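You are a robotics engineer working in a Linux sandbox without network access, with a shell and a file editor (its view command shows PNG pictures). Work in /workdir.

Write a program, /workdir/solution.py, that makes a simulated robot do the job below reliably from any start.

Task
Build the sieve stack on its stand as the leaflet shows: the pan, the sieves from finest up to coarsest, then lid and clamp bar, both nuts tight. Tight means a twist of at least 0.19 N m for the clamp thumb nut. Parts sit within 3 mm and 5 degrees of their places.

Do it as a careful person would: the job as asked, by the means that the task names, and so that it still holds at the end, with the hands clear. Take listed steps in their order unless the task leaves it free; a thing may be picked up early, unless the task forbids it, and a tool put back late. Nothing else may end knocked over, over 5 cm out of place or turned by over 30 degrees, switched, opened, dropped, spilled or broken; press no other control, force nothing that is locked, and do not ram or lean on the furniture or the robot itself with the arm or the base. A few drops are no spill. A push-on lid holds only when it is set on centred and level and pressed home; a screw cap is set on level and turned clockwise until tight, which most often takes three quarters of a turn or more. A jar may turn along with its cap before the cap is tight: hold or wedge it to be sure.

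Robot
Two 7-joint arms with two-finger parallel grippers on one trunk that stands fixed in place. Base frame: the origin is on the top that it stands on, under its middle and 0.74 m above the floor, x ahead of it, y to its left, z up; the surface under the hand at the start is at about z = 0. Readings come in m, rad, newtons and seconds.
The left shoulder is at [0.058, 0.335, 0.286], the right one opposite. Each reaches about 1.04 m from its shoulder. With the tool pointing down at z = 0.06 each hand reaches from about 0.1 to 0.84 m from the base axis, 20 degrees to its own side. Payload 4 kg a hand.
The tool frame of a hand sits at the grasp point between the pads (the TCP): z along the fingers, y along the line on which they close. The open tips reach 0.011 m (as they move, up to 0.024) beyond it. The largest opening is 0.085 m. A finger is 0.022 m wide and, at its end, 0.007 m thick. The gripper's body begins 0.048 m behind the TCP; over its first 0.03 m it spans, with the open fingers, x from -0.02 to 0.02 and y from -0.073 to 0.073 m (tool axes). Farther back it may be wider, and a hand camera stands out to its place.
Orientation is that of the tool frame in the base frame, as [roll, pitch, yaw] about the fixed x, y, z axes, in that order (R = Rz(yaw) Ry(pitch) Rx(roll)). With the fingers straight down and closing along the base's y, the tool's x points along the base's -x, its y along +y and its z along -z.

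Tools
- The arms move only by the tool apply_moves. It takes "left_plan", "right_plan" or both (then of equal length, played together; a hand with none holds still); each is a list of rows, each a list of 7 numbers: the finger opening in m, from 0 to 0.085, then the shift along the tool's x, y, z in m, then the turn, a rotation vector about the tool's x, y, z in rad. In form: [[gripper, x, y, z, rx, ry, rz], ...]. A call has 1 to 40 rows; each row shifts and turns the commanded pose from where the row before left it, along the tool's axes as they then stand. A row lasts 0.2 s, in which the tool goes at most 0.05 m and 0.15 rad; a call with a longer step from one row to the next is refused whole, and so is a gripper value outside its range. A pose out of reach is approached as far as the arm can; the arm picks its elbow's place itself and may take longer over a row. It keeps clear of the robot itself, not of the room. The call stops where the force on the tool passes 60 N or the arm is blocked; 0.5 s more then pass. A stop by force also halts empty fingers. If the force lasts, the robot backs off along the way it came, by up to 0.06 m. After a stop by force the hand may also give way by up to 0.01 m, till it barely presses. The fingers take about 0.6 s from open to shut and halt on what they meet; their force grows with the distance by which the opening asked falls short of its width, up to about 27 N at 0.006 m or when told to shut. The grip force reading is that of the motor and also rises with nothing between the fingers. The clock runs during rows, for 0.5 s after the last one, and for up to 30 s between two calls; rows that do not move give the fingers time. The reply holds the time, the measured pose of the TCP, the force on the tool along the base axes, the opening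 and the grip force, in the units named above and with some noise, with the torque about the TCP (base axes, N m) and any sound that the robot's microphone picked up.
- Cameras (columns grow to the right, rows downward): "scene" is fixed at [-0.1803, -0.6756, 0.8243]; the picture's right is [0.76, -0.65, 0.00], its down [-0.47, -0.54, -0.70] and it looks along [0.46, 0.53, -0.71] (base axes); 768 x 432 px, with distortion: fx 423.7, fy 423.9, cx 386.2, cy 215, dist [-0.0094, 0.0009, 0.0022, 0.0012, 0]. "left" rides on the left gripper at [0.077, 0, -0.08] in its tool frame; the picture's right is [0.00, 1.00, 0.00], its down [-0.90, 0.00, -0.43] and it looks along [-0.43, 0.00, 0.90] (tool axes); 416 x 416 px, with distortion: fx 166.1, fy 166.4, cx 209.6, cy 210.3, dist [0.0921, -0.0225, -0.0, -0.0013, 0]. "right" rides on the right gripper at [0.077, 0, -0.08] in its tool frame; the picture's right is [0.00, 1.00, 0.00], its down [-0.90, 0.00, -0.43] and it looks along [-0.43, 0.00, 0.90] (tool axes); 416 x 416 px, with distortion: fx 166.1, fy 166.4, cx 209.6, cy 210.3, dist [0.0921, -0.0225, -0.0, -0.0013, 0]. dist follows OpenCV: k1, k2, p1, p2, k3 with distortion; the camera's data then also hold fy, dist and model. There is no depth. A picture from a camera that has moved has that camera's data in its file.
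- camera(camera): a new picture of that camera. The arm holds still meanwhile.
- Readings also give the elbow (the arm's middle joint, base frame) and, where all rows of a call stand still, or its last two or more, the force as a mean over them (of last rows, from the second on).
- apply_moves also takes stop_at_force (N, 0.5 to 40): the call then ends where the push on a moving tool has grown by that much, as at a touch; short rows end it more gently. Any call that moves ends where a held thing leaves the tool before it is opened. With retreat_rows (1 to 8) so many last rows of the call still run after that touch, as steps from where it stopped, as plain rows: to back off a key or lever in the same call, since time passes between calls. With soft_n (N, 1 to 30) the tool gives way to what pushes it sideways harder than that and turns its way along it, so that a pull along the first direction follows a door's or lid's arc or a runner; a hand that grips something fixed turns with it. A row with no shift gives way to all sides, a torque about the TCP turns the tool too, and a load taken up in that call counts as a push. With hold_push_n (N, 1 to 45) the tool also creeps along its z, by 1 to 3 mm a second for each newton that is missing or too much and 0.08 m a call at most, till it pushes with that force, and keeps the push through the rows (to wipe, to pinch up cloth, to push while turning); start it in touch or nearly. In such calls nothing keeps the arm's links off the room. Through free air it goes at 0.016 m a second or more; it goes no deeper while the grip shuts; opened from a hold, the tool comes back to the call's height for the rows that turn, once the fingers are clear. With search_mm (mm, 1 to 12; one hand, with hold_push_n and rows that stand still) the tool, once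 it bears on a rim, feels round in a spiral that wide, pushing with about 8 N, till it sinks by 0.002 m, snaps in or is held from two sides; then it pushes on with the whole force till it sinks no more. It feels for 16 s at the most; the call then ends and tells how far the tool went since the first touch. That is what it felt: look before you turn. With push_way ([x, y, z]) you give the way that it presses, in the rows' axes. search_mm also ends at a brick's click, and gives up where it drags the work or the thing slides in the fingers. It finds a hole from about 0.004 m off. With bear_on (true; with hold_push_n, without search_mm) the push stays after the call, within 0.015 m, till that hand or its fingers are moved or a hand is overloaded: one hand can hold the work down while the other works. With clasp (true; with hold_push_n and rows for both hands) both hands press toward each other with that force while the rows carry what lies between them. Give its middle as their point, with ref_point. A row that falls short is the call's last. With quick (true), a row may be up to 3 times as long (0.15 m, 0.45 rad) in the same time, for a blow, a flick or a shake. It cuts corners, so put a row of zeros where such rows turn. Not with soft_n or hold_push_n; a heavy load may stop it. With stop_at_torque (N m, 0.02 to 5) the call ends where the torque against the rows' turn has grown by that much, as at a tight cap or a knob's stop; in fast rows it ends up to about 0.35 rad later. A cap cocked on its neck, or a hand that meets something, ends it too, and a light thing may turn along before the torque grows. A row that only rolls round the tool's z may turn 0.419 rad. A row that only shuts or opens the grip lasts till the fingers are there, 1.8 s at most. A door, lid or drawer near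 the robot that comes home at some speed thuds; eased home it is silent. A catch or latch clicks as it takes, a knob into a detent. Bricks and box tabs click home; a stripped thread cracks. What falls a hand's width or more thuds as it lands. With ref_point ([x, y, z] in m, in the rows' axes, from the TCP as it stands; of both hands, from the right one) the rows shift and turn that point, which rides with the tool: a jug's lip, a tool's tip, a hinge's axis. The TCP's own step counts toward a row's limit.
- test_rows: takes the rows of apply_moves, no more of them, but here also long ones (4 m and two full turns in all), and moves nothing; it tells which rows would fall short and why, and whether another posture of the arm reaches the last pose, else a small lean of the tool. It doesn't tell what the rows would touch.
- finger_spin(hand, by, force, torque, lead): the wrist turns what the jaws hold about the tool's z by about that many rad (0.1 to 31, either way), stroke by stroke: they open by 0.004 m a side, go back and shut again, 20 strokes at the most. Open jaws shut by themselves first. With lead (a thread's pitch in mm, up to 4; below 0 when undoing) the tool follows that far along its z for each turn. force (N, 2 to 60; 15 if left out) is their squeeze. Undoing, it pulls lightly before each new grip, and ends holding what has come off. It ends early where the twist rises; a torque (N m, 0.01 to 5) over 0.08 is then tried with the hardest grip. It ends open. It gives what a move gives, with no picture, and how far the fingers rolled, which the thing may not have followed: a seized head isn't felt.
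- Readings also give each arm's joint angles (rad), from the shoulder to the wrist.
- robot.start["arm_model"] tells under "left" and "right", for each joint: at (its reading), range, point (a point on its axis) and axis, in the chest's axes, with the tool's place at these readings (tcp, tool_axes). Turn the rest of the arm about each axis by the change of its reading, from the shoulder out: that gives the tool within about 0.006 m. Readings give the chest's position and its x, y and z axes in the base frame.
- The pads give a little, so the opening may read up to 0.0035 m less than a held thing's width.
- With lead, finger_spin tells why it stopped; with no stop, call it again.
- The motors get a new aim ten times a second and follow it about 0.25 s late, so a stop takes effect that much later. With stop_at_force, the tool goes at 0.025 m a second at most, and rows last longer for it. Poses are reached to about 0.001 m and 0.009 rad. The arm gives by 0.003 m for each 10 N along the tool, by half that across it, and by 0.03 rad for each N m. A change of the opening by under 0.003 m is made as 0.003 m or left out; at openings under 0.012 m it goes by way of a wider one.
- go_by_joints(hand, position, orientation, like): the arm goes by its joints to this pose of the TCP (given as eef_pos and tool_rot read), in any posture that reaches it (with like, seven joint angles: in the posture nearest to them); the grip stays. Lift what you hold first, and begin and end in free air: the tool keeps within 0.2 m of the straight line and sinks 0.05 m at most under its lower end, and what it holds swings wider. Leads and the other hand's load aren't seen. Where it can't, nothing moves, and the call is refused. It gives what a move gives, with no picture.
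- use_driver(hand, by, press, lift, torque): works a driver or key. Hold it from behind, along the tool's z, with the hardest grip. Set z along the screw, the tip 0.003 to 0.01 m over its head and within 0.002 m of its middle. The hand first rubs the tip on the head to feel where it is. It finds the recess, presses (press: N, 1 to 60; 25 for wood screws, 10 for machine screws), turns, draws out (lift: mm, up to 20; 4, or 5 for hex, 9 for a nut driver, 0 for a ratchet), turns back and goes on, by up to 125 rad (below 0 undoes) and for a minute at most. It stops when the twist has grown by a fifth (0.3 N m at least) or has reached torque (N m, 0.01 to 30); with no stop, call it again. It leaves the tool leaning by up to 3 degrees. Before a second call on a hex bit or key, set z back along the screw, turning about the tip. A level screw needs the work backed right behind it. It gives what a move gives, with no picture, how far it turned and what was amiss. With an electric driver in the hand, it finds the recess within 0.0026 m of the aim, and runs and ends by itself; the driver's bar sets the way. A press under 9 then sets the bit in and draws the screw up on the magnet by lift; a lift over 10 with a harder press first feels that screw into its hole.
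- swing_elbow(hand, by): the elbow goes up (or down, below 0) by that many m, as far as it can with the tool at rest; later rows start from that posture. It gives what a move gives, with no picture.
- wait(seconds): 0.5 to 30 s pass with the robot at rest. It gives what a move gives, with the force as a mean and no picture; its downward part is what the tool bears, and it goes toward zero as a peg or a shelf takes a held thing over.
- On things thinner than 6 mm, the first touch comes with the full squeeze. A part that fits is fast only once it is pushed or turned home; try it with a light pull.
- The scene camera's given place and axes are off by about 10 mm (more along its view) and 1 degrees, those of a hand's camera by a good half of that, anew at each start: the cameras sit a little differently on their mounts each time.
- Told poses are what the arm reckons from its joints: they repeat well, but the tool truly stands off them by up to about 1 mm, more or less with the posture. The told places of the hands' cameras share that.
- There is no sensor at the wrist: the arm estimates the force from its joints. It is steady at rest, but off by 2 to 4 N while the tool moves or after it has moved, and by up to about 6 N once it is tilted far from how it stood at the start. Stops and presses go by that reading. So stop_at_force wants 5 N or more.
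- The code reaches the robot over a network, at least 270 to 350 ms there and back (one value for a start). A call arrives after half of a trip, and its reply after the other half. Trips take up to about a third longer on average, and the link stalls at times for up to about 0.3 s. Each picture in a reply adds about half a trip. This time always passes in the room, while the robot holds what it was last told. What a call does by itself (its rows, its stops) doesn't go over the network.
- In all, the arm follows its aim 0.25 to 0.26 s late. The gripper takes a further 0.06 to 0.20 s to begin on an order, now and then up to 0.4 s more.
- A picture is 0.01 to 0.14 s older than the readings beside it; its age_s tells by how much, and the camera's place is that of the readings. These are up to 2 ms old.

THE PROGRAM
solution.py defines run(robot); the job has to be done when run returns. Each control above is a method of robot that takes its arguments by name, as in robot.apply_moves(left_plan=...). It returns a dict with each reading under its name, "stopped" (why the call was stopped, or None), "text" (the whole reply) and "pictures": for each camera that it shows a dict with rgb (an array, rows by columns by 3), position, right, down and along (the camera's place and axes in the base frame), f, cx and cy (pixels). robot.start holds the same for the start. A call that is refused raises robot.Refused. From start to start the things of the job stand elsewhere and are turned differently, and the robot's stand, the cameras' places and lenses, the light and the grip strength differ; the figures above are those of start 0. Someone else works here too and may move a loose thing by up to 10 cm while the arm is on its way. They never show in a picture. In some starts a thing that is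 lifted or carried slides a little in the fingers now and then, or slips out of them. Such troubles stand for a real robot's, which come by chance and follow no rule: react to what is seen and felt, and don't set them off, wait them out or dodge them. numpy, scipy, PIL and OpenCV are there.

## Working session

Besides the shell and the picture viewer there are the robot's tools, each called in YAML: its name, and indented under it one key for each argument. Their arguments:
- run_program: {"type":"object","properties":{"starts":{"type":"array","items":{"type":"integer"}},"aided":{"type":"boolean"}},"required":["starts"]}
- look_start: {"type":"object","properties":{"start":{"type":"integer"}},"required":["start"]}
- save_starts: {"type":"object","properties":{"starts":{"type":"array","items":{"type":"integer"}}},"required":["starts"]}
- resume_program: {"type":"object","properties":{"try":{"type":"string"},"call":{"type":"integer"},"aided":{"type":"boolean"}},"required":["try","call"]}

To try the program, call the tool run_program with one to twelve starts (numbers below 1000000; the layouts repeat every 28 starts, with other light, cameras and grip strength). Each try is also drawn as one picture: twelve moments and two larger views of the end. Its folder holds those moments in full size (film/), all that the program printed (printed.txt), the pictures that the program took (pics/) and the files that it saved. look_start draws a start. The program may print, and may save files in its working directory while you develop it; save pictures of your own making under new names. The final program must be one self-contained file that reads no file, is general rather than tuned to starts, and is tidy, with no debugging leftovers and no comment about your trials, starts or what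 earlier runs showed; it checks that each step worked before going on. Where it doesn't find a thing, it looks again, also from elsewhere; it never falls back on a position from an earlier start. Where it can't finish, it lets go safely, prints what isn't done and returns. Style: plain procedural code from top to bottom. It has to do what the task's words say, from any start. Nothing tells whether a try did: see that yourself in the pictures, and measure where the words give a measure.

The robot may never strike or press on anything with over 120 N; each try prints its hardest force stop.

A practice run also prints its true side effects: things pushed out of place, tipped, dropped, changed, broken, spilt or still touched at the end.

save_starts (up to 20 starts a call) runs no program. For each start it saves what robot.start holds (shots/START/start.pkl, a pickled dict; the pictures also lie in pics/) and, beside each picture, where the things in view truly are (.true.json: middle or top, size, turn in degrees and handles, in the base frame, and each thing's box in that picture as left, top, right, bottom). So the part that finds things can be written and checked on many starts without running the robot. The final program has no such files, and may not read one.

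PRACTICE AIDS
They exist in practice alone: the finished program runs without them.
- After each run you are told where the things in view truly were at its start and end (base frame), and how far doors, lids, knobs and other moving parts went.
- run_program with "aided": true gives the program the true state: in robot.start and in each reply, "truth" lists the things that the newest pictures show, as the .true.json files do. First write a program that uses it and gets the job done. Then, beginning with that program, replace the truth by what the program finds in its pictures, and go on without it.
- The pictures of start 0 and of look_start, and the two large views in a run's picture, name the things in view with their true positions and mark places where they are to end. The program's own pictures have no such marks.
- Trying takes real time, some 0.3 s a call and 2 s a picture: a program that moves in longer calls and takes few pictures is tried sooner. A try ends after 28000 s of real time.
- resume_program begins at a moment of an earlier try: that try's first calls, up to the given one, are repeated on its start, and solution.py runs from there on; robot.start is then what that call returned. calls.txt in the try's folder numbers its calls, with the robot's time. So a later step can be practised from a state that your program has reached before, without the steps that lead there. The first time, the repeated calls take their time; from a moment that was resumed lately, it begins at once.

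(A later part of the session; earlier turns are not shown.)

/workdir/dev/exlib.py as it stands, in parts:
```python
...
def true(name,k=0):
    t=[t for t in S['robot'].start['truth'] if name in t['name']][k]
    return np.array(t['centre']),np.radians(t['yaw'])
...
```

View /workdir/tmp/a.png

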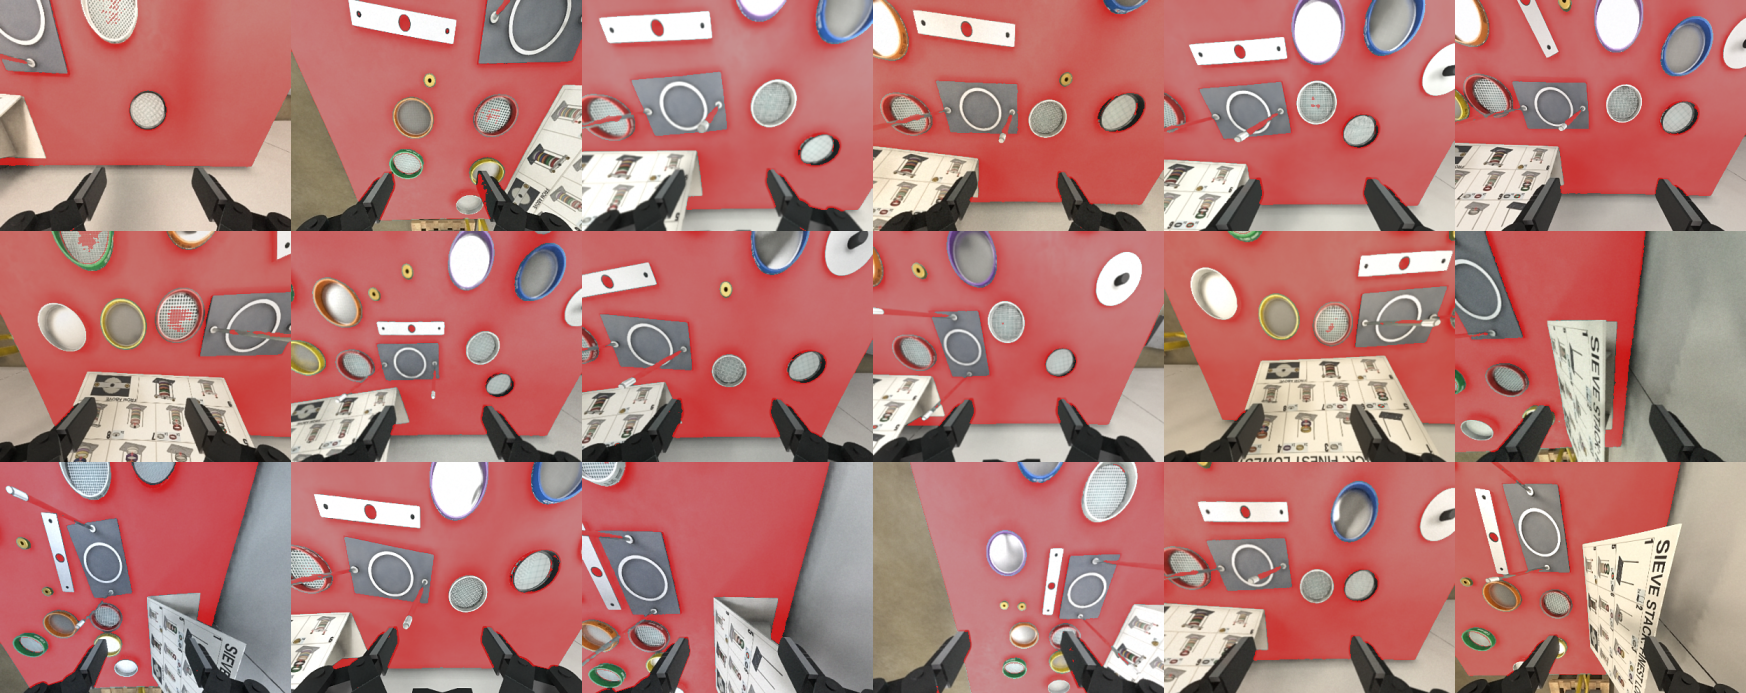

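```bash
cd /workdir; ls; ls dev tmp runs; cat dev/exlib.py
```

```text
dev
pics
runs
shots
solution.py
start0
tmp
dev:
ex2.py
ex3.py
ex4.py
ex5.py
exlib.py
vis0.py

runs:
002_start1
004_start1
005_start1
006_start19
007_start19
008_start19
009_start19

tmp:
D19.pkl
a.png
c1.py
g1.py
g2.py
g3.py
g4.py
kin0.py
leaf.png
leaf.py
m0.png
m12.png
m18.png
m24.png
m6.png
mont.py
tile.py
import numpy as np, pickle, time, os, sys
from scipy.spatial.transform import Rotation as Rot
np.set_printoptions(precision=4,suppress=True,linewidth=160)
S={}
LOG=[]
def Rz(a):
    c,s=np.cos(a),np.sin(a);return np.array([[c,-s,0],[s,c,0],[0,0,1.]])
def Ry(a):
    c,s=np.cos(a),np.sin(a);return np.array([[c,0,s],[0,1.,0],[-s,0,c]])
def wrap(a): return (a+np.pi)%(2*np.pi)-np.pi
SG={'left':np.array([-1,1,1,1,1,1,1.]),'right':np.array([1,1,-1,1,-1,1,-1.])}
SH={'left':np.array([.06,.33,.2858]),'right':np.array([.06,-.33,.2858])}
L1,L2,L3=.4208,.3143,.3095
R0=np.diag([-1.,-1,1])
LIM=np.array([[-3.054,3.054],[-2.199,2.199],[-3.054,3.054],[.035,2.53],[-3.054,3.054],[-2.042,2.042],[-3.054,3.054]])
def fk(h,q):
    q=np.array(q)*SG[h]
    A=Rz(q[0])@Ry(q[1]);E=SH[h]+L1*A[:,2]
    A=A@Rz(q[2])@Ry(q[3]);W=E+L2*A[:,2]
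    A=A@Rz(q[4])@Ry(q[5])@Rz(q[6])
    return E,W,W+L3*A[:,2],A@R0
def ik(h,p,R,sw=0,flip=False):
    W=p-L3*R[:,2];v=W-SH[h];d=np.linalg.norm(v);u=v/d
    c4=(d*d-L1*L1-L2*L2)/(2*L1*L2)
    if abs(c4)>1: return None
    a=(d*d+L1*L1-L2*L2)/(2*d);r=np.sqrt(L1*L1-a*a)
    up=np.array([0,0,1.])-u[2]*u;up/=np.linalg.norm(up)
    e=a*u+r*(np.cos(sw)*up+np.sin(sw)*np.cross(up,u))
    az=np.arctan2(u[1],u[0])
    q1=np.arctan2(e[1],e[0]);q2=np.arccos(e[2]/L1)
    if abs(wrap(q1-az))>np.pi/2: q1=wrap(q1+np.pi);q2=-q2
    A=Rz(q1)@Ry(q2);f=A.T@(v-e)
    q3=np.arctan2(f[1],f[0]);q4=np.arccos(c4)
    A=A@Rz(q3)@Ry(q4);M=A.T@R@R0
    q6=np.arccos(np.clip(M[2,2],-1,1));q5=np.arctan2(M[1,2],M[0,2]);q7=np.arctan2(M[2,1],-M[2,0])
    if flip: q5=wrap(q5+np.pi);q6=-q6;q7=wrap(q7+np.pi)
    return np.array([q1,q2,q3,q4,q5,q6,q7])*SG[h]
def pose(h):
    r=S['r']
    return np.array(r[h+'_eef_pos']), Rot.from_euler('xyz',r[h+'_tool_rot']).as_matrix()
def down(yaw,tilt=0):
    c,s=np.cos(yaw),np.sin(yaw)
    x=np.array([c,s,0]);z=np.array([0,0,-1.]);y=np.cross(z,x)
    return np.column_stack([x,y,z])@Ry(tilt)
def rows(p0,R0,p1,R1,g,step=0.045,ang=0.14):
    rv=Rot.from_matrix(R0.T@R1).as_rotvec()
    n=max(1,int(np.ceil(max(np.linalg.norm(p1-p0)/step,np.linalg.norm(rv)/ang))))
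    out=[];R=R0
    for i in range(n):
        out.append([g,*(R.T@(p1-p0)/n),*(rv/n)])
        R=R@Rot.from_rotvec(rv/n).as_matrix()
    return [[float(v) for v in r] for r in out]
G={'left':.085,'right':.085}
def rep(h,tag,p=None,R=None):
    r=S['r'];p1,R1=pose(h)
    e='' if p is None else f"err {np.round((p1-p)*1000,1)} {np.round(Rot.from_matrix(R.T@R1).as_rotvec(),3)}"
    print(tag,h,np.round(p1,4),e,'st',r['stopped'],'t',r['t'],'F',r[h+'_ft_force'],'M',r[h+'_moment'],'w',r[h+'_gripper_width'],r[h+'_grasp_force'],'q',r[h+'_joint angles'])
    known=('hardest press','stops so far','t:','left_','right_','chest','left joints','right joints')
    for l in r['text'].split('\n'):
        if not l.startswith(known): print('    TEXT',l)
def go(h,p,R=None,g=None,step=0.045,still=0,**kw):
    p=np.array(p,float);p0,R0=pose(h)
    if R is None: R=R0
    if g is not None: G[h]=g
    rr=rows(p0,R0,p,R,G[h],step)+[[G[h],0,0,0,0,0,0]]*still
    S['r']=S['robot'].apply_moves(**{h+'_plan':rr},**kw);rep(h,'go',p,R)
def grip(h,g,n=1):
    G[h]=g
    S['r']=S['robot'].apply_moves(**{h+'_plan':[[g,0,0,0,0,0,0]]*n});rep(h,'grip')
def jgo(h,p,R,sw=0,flip=False):
    p=np.array(p,float);q=ik(h,p,R,sw,flip)
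    print('like',q, '' if q is None else ((q>LIM[:,0])&(q<LIM[:,1])).all())
    try:
        S['r']=S['robot'].go_by_joints(hand=h,position=p.tolist(),orientation=Rot.from_matrix(R).as_euler('xyz').tolist(),like=q.tolist())
        rep(h,'jgo',p,R);return True
    except S['robot'].Refused as e:
        print('REFUSED',e);return False
def pic(h):
    q=S['robot'].camera(camera=h)
    LOG.append((S['r'],q,h));S['truth']=q.get('truth')
    print('pic',len(LOG)-1,h)
def true(name,k=0):
    t=[t for t in S['robot'].start['truth'] if name in t['name']][k]
    return np.array(t['centre']),np.radians(t['yaw'])
def run(robot):
    S['robot']=robot;S['r']=robot.start
    try: main()
    finally: pickle.dump(LOG,open('log.pkl','wb'))
def over(h,c,z,yaws,back=0.06,ztop=0.30):
    """camera roughly above c"""
    first=True
    for y in yaws:
        R=down(y);p=np.array([c[0],c[1],z])-back*R[:,0]
        if first:
            p0,_=pose(h)
            if p0[2]<ztop-.01: go(h,[p0[0],p0[1],ztop])
            jgo(h,[p[0],p[1],ztop],R);first=False
            if z<ztop: go(h,p,R)
        else: go(h,p,R)
        grip(h,G[h]);pic(h)
def jpath(h,p,R,sw=0,n=3):
    q0=np.array(S['r'][h+'_joint angles']);q1=ik(h,np.array(p,float),R,sw)
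    print('target',q1)
    for k in range(1,n+1):
        q=q0+(q1-q0)*k/n;E,W,pp,RR=fk(h,q)
        S['r']=S['robot'].go_by_joints(hand=h,position=pp.tolist(),orientation=Rot.from_matrix(RR).as_euler('xyz').tolist(),like=q.tolist());rep(h,'jp',pp,RR)
```

```bash
cd /workdir; cat dev/vis0.py; cat tmp/g1.py; cat tmp/tile.py; cat dev/ex5.py
```

```text
import numpy as np, cv2, pickle
from scipy.spatial.transform import Rotation as Rot
from scipy.optimize import least_squares
from scipy.ndimage import map_coordinates
np.set_printoptions(precision=4,suppress=True,linewidth=160)
def mkview(pic):
    A=np.array([pic['right'],pic['down'],pic['along']],float);u,_,vt=np.linalg.svd(A)
    return dict(img=pic['rgb'].astype(np.float32),C0=np.array(pic['position'],float),A0=u@vt,f=np.array([pic['f'],pic.get('fy',pic['f'])]),c=np.array([pic['cx'],pic['cy']]),dist=np.array(pic['dist']))
def cam(v,d):
    return v['C0']+d[:3]@v['A0'], Rot.from_rotvec(d[3:]).as_matrix()@v['A0']
def project(v,P,d):
    C,A=cam(v,d);Q=(P-C)@A.T
    z=np.maximum(Q[...,2],1e-4);x=Q[...,0]/z;y=Q[...,1]/z;r2=np.minimum(x*x+y*y,3.6)
    k1,k2,p1,p2,k3=v['dist'];g=1+r2*(k1+r2*(k2+r2*k3))
    return np.stack([x*g+2*p1*x*y+p2*(r2+2*x*x),y*g+p1*(r2+2*y*y)+2*p2*x*y],-1)*v['f']+v['c']
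def warp(v,d,c,z,half,res):
    t=np.arange(-half,half,res)+res/2
    X,Y=np.meshgrid(c[0]+t,c[1]-t)
    uv=project(v,np.stack([X,Y,X*0+z],-1),d).astype(np.float32)
    return cv2.remap(v['img'],uv[...,0],uv[...,1],cv2.INTER_CUBIC)
def samp(img,uv):
    uv=uv.astype(np.float32);return np.stack([map_coordinates(img[...,k],[uv[...,1],uv[...,0]],order=1,mode='nearest') for k in range(3)],-1)
def circ(c,r,z,a): return np.stack([c[0]+r*np.cos(a),c[1]+r*np.sin(a),z+0*a],-1)
def rays(v,uv,d):
    K=np.array([[v['f'][0],0,v['c'][0]],[0,v['f'][1],v['c'][1]],[0,0,1]])
    n=cv2.undistortPointsIter(uv.reshape(-1,1,2).astype(float),K,v['dist'],None,None,(3,50,1e-9)).reshape(-1,2)
    C,A=cam(v,d);return C,np.c_[n,np.ones(len(n))]@A
def onplane(v,uv,z,d):
    C,D=rays(v,uv,d);return C+D*((z-C[2])/D[:,2])[:,None]
def radial(v,d,c,z,r0,r1,a,n=81):
    rr=np.linspace(r0,r1,n)
    P=circ(c,rr[None],z,a[:,None]+0*rr[None]);return rr,samp(v['img'],project(v,P,d))
import sys;sys.path.insert(0,'dev')
from vis0 import *
L=pickle.load(open('runs/006_start19/log.pkl','rb'))
V=[mkview(q['pictures'][h]) for r,q,h in L]
print(L[0][1].keys(),L[0][1]['taken'],L[0][1]['text'])
for r,q,h in L[:12:3]:
    R=Rot.from_euler('xyz',r[h+'_tool_rot']).as_matrix();v=mkview(q['pictures'][h]);print(R.T@(v['C0']-r[h+'_eef_pos']),(v['A0']@R).ravel())
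# outer edges
T={'lid':[.295,.46],'white':[.39,.178],'black':[.469,.331],'pan':[.414,-.494],'yellow':[.4,-.326]}
obs={'left':[(3,'white'),(4,'white'),(5,'white'),(6,'black')],'right':[(7,'pan'),(8,'pan'),(9,'yellow'),(10,'yellow'),(11,'yellow'),(13,'yellow'),(14,'yellow'),(15,'yellow')]}
a=np.linspace(0,2*np.pi,90,endpoint=False)
D={}
for h in obs:
    names=sorted(set(n for i,n in obs[h]));x=np.r_[np.zeros(6),np.concatenate([T[n]+[.054] for n in names])]
    for it,w in enumerate([.009,.006,.003,.0015,.0015]):
        E=[]
        for i,n in obs[h]:
            k=6+3*names.index(n);c=x[k:k+2];r=x[k+2]
            C,_=cam(V[i],x[:6]);aa=a[((C[:2]-c)@np.array([np.cos(a),np.sin(a)]))<0.045]
            rr,S=radial(V[i],x[:6],c,.027,r-w,r+w,aa)
            if it<3:
                ref=S[:,-3:].mean(1,keepdims=True);ch=S/S.sum(-1,keepdims=True);df=np.abs(S-ref).sum(-1)>(60)
                j=80-np.argmax(df[:,::-1],1)
            else:
                g=np.linalg.norm(np.gradient(cv2.GaussianBlur(S,(15,1),0),axis=1),axis=-1);j=g.argmax(1)
            E.append((i,k,project(V[i],circ(c,rr[j],.027,aa),x[:6])))
        def res(x):
            o=[np.linalg.norm(onplane(V[i],uv,.027,x[:6])[:,:2]-x[k:k+2],axis=1)-x[k+2] for i,k,uv in E]
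            pri=[(x[6+3*j:8+3*j]-T[n])*1.0 for j,n in enumerate(names)]
            return np.concatenate([q*.053/x[E[m][1]+2] for m,q in enumerate(o)]+pri+[x[:3]*.05,x[3:6]*.02,(x[8::3]-.053)*(1 if it>2 else 10)])*1000
        s=least_squares(res,x,loss='soft_l1',f_scale=.4);x=s.x
    print(h,x[:6],np.median(np.abs(s.fun)));[print(n,x[6+3*j:9+3*j]) for j,n in enumerate(names)]
    D[h]=x[:6]
pickle.dump(D,open('tmp/D19.pkl','wb'))
import sys, cv2, numpy as np
out=sys.argv[1]; sc=float(sys.argv[2]); nc=int(sys.argv[3])
ims=[]
for f in sys.argv[4:]:
    crop=None
    if '@' in f: f,c=f.split('@'); crop=list(map(int,c.split(',')))
    im=cv2.imread(f)
    if crop: im=im[crop[1]:crop[3],crop[0]:crop[2]]
    im=cv2.resize(im,None,fx=sc,fy=sc,interpolation=cv2.INTER_CUBIC if sc>1 else cv2.INTER_AREA)
    cv2.putText(im,f.split('/')[-1][:-4],(3,14),0,0.5,(0,0,255),1)
    ims.append(im)
H=max(i.shape[0] for i in ims);W=max(i.shape[1] for i in ims)
ims=[cv2.copyMakeBorder(i,0,H-i.shape[0],0,W-i.shape[1],0) for i in ims]
while len(ims)%nc: ims.append(ims[0]*0)
cv2.imwrite(out,np.vstack([np.hstack(ims[i:i+nc]) for i in range(0,len(ims),nc)]))
def tr(name,k=0):
    pic('scene')
    for t in S['truth']:
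        if np.hypot(t['centre'][0]-.418,t['centre'][1])<.05: print('   TRUE',t['name'],t['centre'],t['foot_top_z'],t['tilt'],t['yaw'])
def move(h,c,phi,ztop,off=(0,0),probe=False):
    d=np.radians
    u=np.array([np.cos(phi),np.sin(phi),0]);R=down(phi+np.pi/2)
    p=np.array([c[0],c[1],0])+.0515*u
    jgo(h,p+[0,0,.32],R);go(h,p+[0,0,.10],R,g=.024);go(h,p+[0,0,.036],R,step=.02,still=1);pic(h)
    grip(h,0.0);pic(h);go(h,p+[0,0,.32],R,step=.03);pic(h)
    phi=d(180);u=np.array([np.cos(phi),np.sin(phi),0]);R=down(phi+np.pi/2)
    p=np.array([.418+off[0],.001+off[1],0])+.0515*u
    jgo(h,p+[0,0,.32],R);go(h,p+[0,0,ztop+.036+.02],R,step=.03,still=2);pic(h)
    go(h,p+[0,0,ztop+.036+.004],R,step=.01,still=2);pic(h)
    go(h,p+[0,0,ztop+.036-.012],R,step=.002,stop_at_force=6)
    S['r']=S['robot'].wait(seconds=.5);rep(h,'wait');tr('');pic(h)
    if probe:
        z=pose(h)[0][2]+.003
        for dd in ([0,0],[.001,0],[.002,0],[.003,0],[0,0],[-.001,0],[-.002,0],[-.003,0],[0,0],[0,.001],[0,.002],[0,.003],[0,0]):
            go(h,[p[0]+dd[0],p[1]+dd[1],z],R,still=3)
        go(h,[p[0],p[1],z-.003],R,still=3)
    grip(h,.02);go(h,p+[0,0,.32],R,step=.03);tr('')
def main():
    go('left',[.40,.35,.36])
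    move('right',true('pan')[0],np.radians(180),.012,probe=True)
    move('right',true('sieve',1)[0],np.radians(180),.034,probe=True)
    move('right',true('sieve',7)[0],np.radians(0),.056,off=(.002,0))
    print(('.'*100+'\n')*30)
```

View /workdir/start0/pics/000_scene.png

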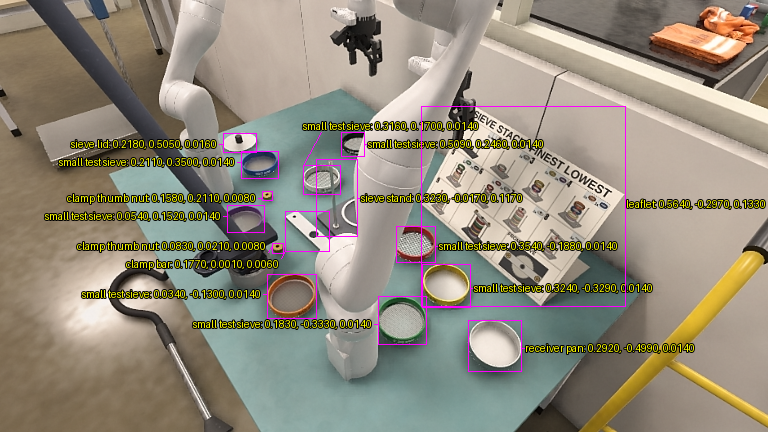

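```bash
cd /workdir; python tmp/tile.py tmp/a.png 1.0 4 $(ls runs/009_start19/pics/*right.png | head -8); ls runs/009_start19/pics | head -50; ls shots/0 shots/0/pics; cat shots/0/pics/000_scene.true.json | head -c 1800
```

```text
000_left.json
000_left.png
000_right.json
000_right.png
000_scene.json
000_scene.png
006_right.json
006_right.png
009_right.json
009_right.png
011_right.json
011_right.png
015_right.json
015_right.png
018_right.json
018_right.png
021_scene.json
021_scene.png
022_right.json
022_right.png
044_scene.json
044_scene.png
049_right.json
049_right.png
051_right.json
051_right.png
054_right.json
054_right.png
058_right.json
058_right.png
060_right.json
060_right.png
064_scene.json
064_scene.png
065_right.json
065_right.png
086_scene.json
086_scene.png
091_right.json
091_right.png
093_right.json
093_right.png
096_right.json
096_right.png
100_right.json
100_right.png
102_right.json
102_right.png
106_scene.json
106_scene.png
shots/0:
pics
start.pkl

shots/0/pics:
000_left.json
000_left.png
000_left.true.json
000_right.json
000_right.png
000_right.true.json
000_scene.json
000_scene.png
000_scene.true.json
{"time_s": 0.0, "things": [{"name": "sieve stand", "centre": [0.323, -0.017, 0.117], "size": [0.21, 0.14, 0.234], "yaw": 0.0, "tilt": 0, "foot_top_z": [0.0, 0.234], "box": [316, 159, 357, 236]}, {"name": "receiver pan", "centre": [0.292, -0.499, 0.014], "size": [0.108, 0.108, 0.027], "yaw": -138.0, "tilt": 0, "foot_top_z": [0.0, 0.027], "box": [468, 320, 521, 371]}, {"name": "small test sieve", "centre": [0.054, 0.152, 0.014], "size": [0.108, 0.108, 0.027], "yaw": 75.0, "tilt": 0, "foot_top_z": [0.0, 0.027], "box": [227, 205, 264, 232]}, {"name": "small test sieve", "centre": [0.324, -0.329, 0.014], "size": [0.108, 0.108, 0.027], "yaw": -92.0, "tilt": 0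, "foot_top_z": [0.0, 0.027], "box": [422, 264, 470, 307]}, {"name": "small test sieve", "centre": [0.211, 0.35, 0.014], "size": [0.108, 0.108, 0.027], "yaw": -18.0, "tilt": 0, "foot_top_z": [0.0, 0.027], "box": [241, 151, 278, 178]}, {"name": "small test sieve", "centre": [0.034, -0.13, 0.014], "size": [0.108, 0.108, 0.027], "yaw": 6.0, "tilt": 0, "foot_top_z": [0.0, 0.027], "box": [267, 274, 316, 318]}, {"name": "small test sieve", "centre": [0.509, 0.246, 0.014], "size": [0.108, 0.108, 0.027], "yaw": -173.0, "tilt": 0, "foot_top_z": [0.0, 0.027], "box": [341, 132, 364, 156]}, {"name": "small test sieve", "centre": [0.183, -0.333, 0.014], "size": [0.108, 0.108, 0.027], "yaw": 84.0, "tilt": 0, "foot_top_z": [0.0, 0.027], "box": [378, 296, 426, 344]}, {"name": "small test sieve", "centre": [0.316, 0.17, 0.014], "size": [0.108, 0.108, 0.027], "yaw": -144.0, "tilt": 0, "foot_top_z": [0.0, 0.027], "box": [303, 165, 340, 194]}, {"name": "small test sieve", "centre": [0.354, -0.188, 0.014], "size": [0.108, 0.108, 0.027], "yaw": -107.0, "tilt": 0, "foot_top_z": [0.0, 0.027], "box": [396, 226, 435, 262]}, {"name": "sieve lid", "
```

View /workdir/tmp/a.png

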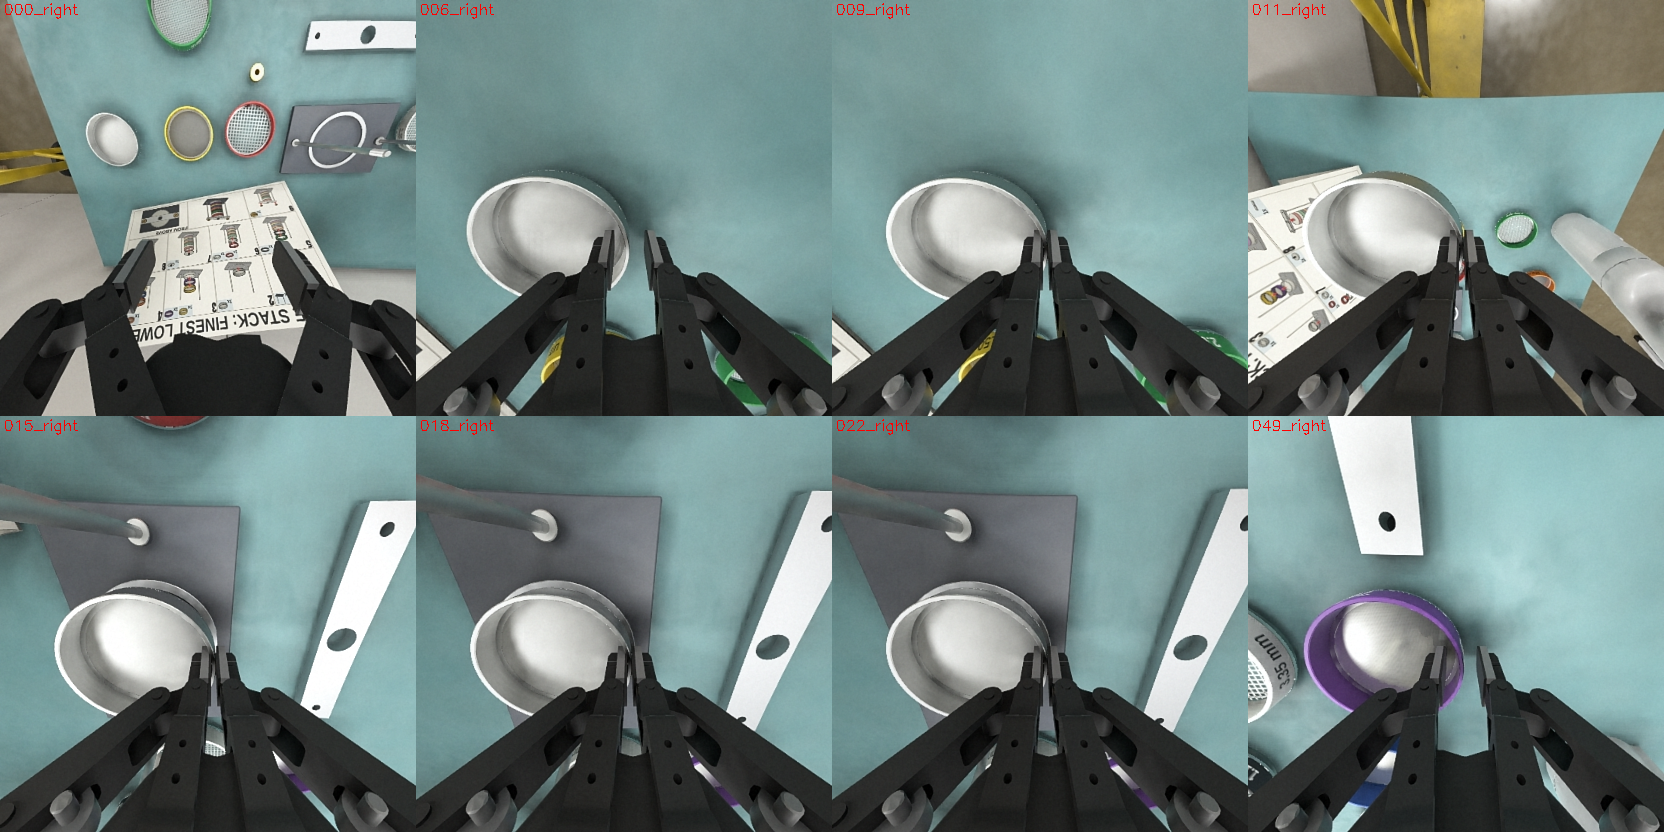

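```bash
cd /workdir; cat > tmp/lay.py <<'E'
import pickle,json,glob,numpy as np
np.set_printoptions(precision=3,suppress=True,linewidth=200)
for s in range(28):
    st=pickle.load(open(f'shots/{s}/start.pkl','rb'))
    T={}
    for c in ('scene','left','right'):
        for t in json.load(open(f'shots/{s}/pics/000_{c}.true.json'))['things']:
            T[(t['name'],tuple(t['centre']))]=t
    T=list(T.values())
    leaf=[t for t in T if t['name']=='leaflet']
    out=''
    if leaf:
        L=leaf[0];a=np.radians(L['yaw']);R=np.array([[np.cos(a),np.sin(a)],[-np.sin(a),np.cos(a)]])
        def d(t): return np.linalg.norm(np.maximum(np.abs(R@(np.array(t['centre'][:2])-L['centre'][:2]))-np.array(L['size'][:2])/2,0))
        o=sorted((round(d(t),3),t['name'][-5:]) for t in T if t is not L)[:2]
        out=f"leaf {L['centre'][:2]} {L['yaw']} {[(float(a),b) for a,b in o]}"
    rings=[np.array(t['centre'][:2]) for t in T if t['size'][0]>.1 and t['size'][0]<.11]
    g=min(np.linalg.norm(a-b) for i,a in enumerate(rings) for b in rings[:i])
    S=[t for t in T if 'stand' in t['name']][0]
    print(s,len(T),np.array(st['chest position']),'gap %.3f'%(g-.106),'stand',S['centre'][:2],S['yaw'],out)
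E
python tmp/lay.py; python tmp/tile.py tmp/a.png 1.3 3 runs/009_start19/pics/000_right.png runs/009_start19/pics/006_right.png runs/009_start19/pics/009_right.png
```

```text
0 15 [-0.     0.     0.286] gap 0.035 stand [0.323, -0.017] 0.0 leaf [0.564, -0.297] -93.0 [(0.119, 'sieve'), (0.141, 'sieve')]
1 15 [-0.     0.     0.286] gap 0.048 stand [0.336, 0.114] 89.0 leaf [0.675, 0.287] -9.0 [(0.103, 'sieve'), (0.125, 'r pan')]
2 15 [0.    0.    0.286] gap 0.044 stand [0.406, -0.004] -85.0 leaf [0.628, -0.203] -90.0 [(0.098, 'sieve'), (0.122, 'sieve')]
3 15 [-0.     0.     0.286] gap 0.026 stand [0.396, -0.018] -93.0 leaf [0.659, -0.277] -85.0 [(0.157, 'r pan'), (0.16, 'stand')]
4 15 [-0.     0.     0.286] gap 0.047 stand [0.417, -0.003] -91.0 leaf [0.644, -0.262] -99.0 [(0.121, 'sieve'), (0.125, 'sieve')]
5 15 [ 0.    -0.     0.286] gap 0.052 stand [0.393, -0.015] -87.0 leaf [0.67, -0.198] -91.0 [(0.128, 'sieve'), (0.169, 'r pan')]
6 15 [ 0.    -0.     0.286] gap 0.034 stand [0.417, -0.008] -84.0 leaf [0.668, -0.281] -95.0 [(0.13, 'sieve'), (0.157, 'sieve')]
7 15 [ 0.    -0.     0.286] gap 0.035 stand [0.361, 0.076] 4.0 leaf [0.648, 0.289] -6.0 [(0.134, 'sieve'), (0.137, 'sieve')]
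8 15 [-0.     0.     0.286] gap 0.028 stand [0.416, -0.022] -90.0 leaf [0.64, -0.252] -92.0 [(0.12, 'r pan'), (0.134, 'sieve')]
9 15 [ 0.    -0.     0.286] gap 0.038 stand [0.393, -0.019] -91.0 leaf [0.61, -0.285] -95.0 [(0.119, 'sieve'), (0.138, 'r pan')]
10 15 [ 0.    -0.     0.286] gap 0.049 stand [0.42, -0.022] 91.0 leaf [0.652, -0.281] -81.0 [(0.112, 'sieve'), (0.123, 'stand')]
11 15 [-0.    -0.     0.286] gap 0.030 stand [0.461, 0.07] 4.0 leaf [0.808, 0.267] 3.0 [(0.122, 'sieve'), (0.151, 'sieve')]
12 15 [-0.     0.     0.286] gap 0.043 stand [0.407, -0.009] -93.0 leaf [0.65, -0.201] -82.0 [(0.118, 'stand'), (0.149, 'sieve')]
13 15 [ 0.    -0.     0.286] gap 0.048 stand [0.413, -0.215] -90.0 leaf [0.629, -0.384] -91.0 [(0.089, 'sieve'), (0.093, 'sieve')]
14 15 [0.    0.    0.286] gap 0.049 stand [0.45, 0.222] 2.0 leaf [0.643, -0.129] -92.0 [(0.086, 'sieve'), (0.123, 'r pan')]
15 15 [-0.    -0.     0.286] gap 0.030 stand [0.407, -0.002] -87.0 leaf [0.615, -0.204] -87.0 [(0.101, 'sieve'), (0.101, 'stand')]
16 15 [-0.     0.     0.286] gap 0.034 stand [0.389, 0.061] 4.0 leaf [0.653, 0.305] 0.0 [(0.092, 'sieve'), (0.152, 'sieve')]
17 15 [-0.     0.     0.286] gap 0.049 stand [0.397, -0.059] -94.0 leaf [0.66, -0.34] -97.0 [(0.111, 'sieve'), (0.159, 'sieve')]
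18 14 [-0.    -0.     0.286] gap 0.027 stand [0.359, 0.054] 7.0 leaf [0.672, 0.295] 3.0 [(0.117, 'r pan'), (0.159, 'sieve')]
19 15 [-0.     0.     0.286] gap 0.026 stand [0.418, 0.001] -90.0 leaf [0.644, -0.274] -78.0 [(0.126, 'stand'), (0.133, 'sieve')]
20 15 [-0.    -0.     0.286] gap 0.049 stand [0.421, 0.016] 81.0 leaf [0.641, -0.339] -87.0 [(0.118, 'sieve'), (0.123, 'sieve')]
21 15 [0.    0.    0.286] gap 0.020 stand [0.481, 0.025] -173.0 leaf [0.578, -0.329] -87.0 [(0.08, 'sieve'), (0.097, 'sieve')]
22 15 [-0.     0.     0.286] gap 0.026 stand [0.462, 0.042] 1.0 leaf [0.723, 0.307] -1.0 [(0.179, 'stand'), (0.183, 'r pan')]
23 15 [-0.     0.     0.286] gap 0.034 stand [0.426, -0.006] -93.0 leaf [0.62, -0.216] -88.0 [(0.09, 'stand'), (0.122, 'sieve')]
24 15 [-0.    -0.     0.286] gap 0.034 stand [0.403, -0.018] -87.0 leaf [0.625, -0.236] -95.0 [(0.084, 'sieve'), (0.119, 'sieve')]
25 15 [-0.     0.     0.286] gap 0.029 stand [0.405, -0.01] -90.0 leaf [0.659, -0.303] -84.0 [(0.113, 'sieve'), (0.155, 'sieve')]
26 15 [ 0.    -0.     0.286] gap 0.048 stand [0.349, 0.084] 1.0 leaf [0.576, 0.304] 1.0 [(0.114, 'sieve'), (0.121, 'stand')]
27 15 [ 0.    -0.     0.286] gap 0.026 stand [0.353, 0.069] -3.0 leaf [0.648, 0.299] -2.0 [(0.099, 'sieve'), (0.163, 'stand')]
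```

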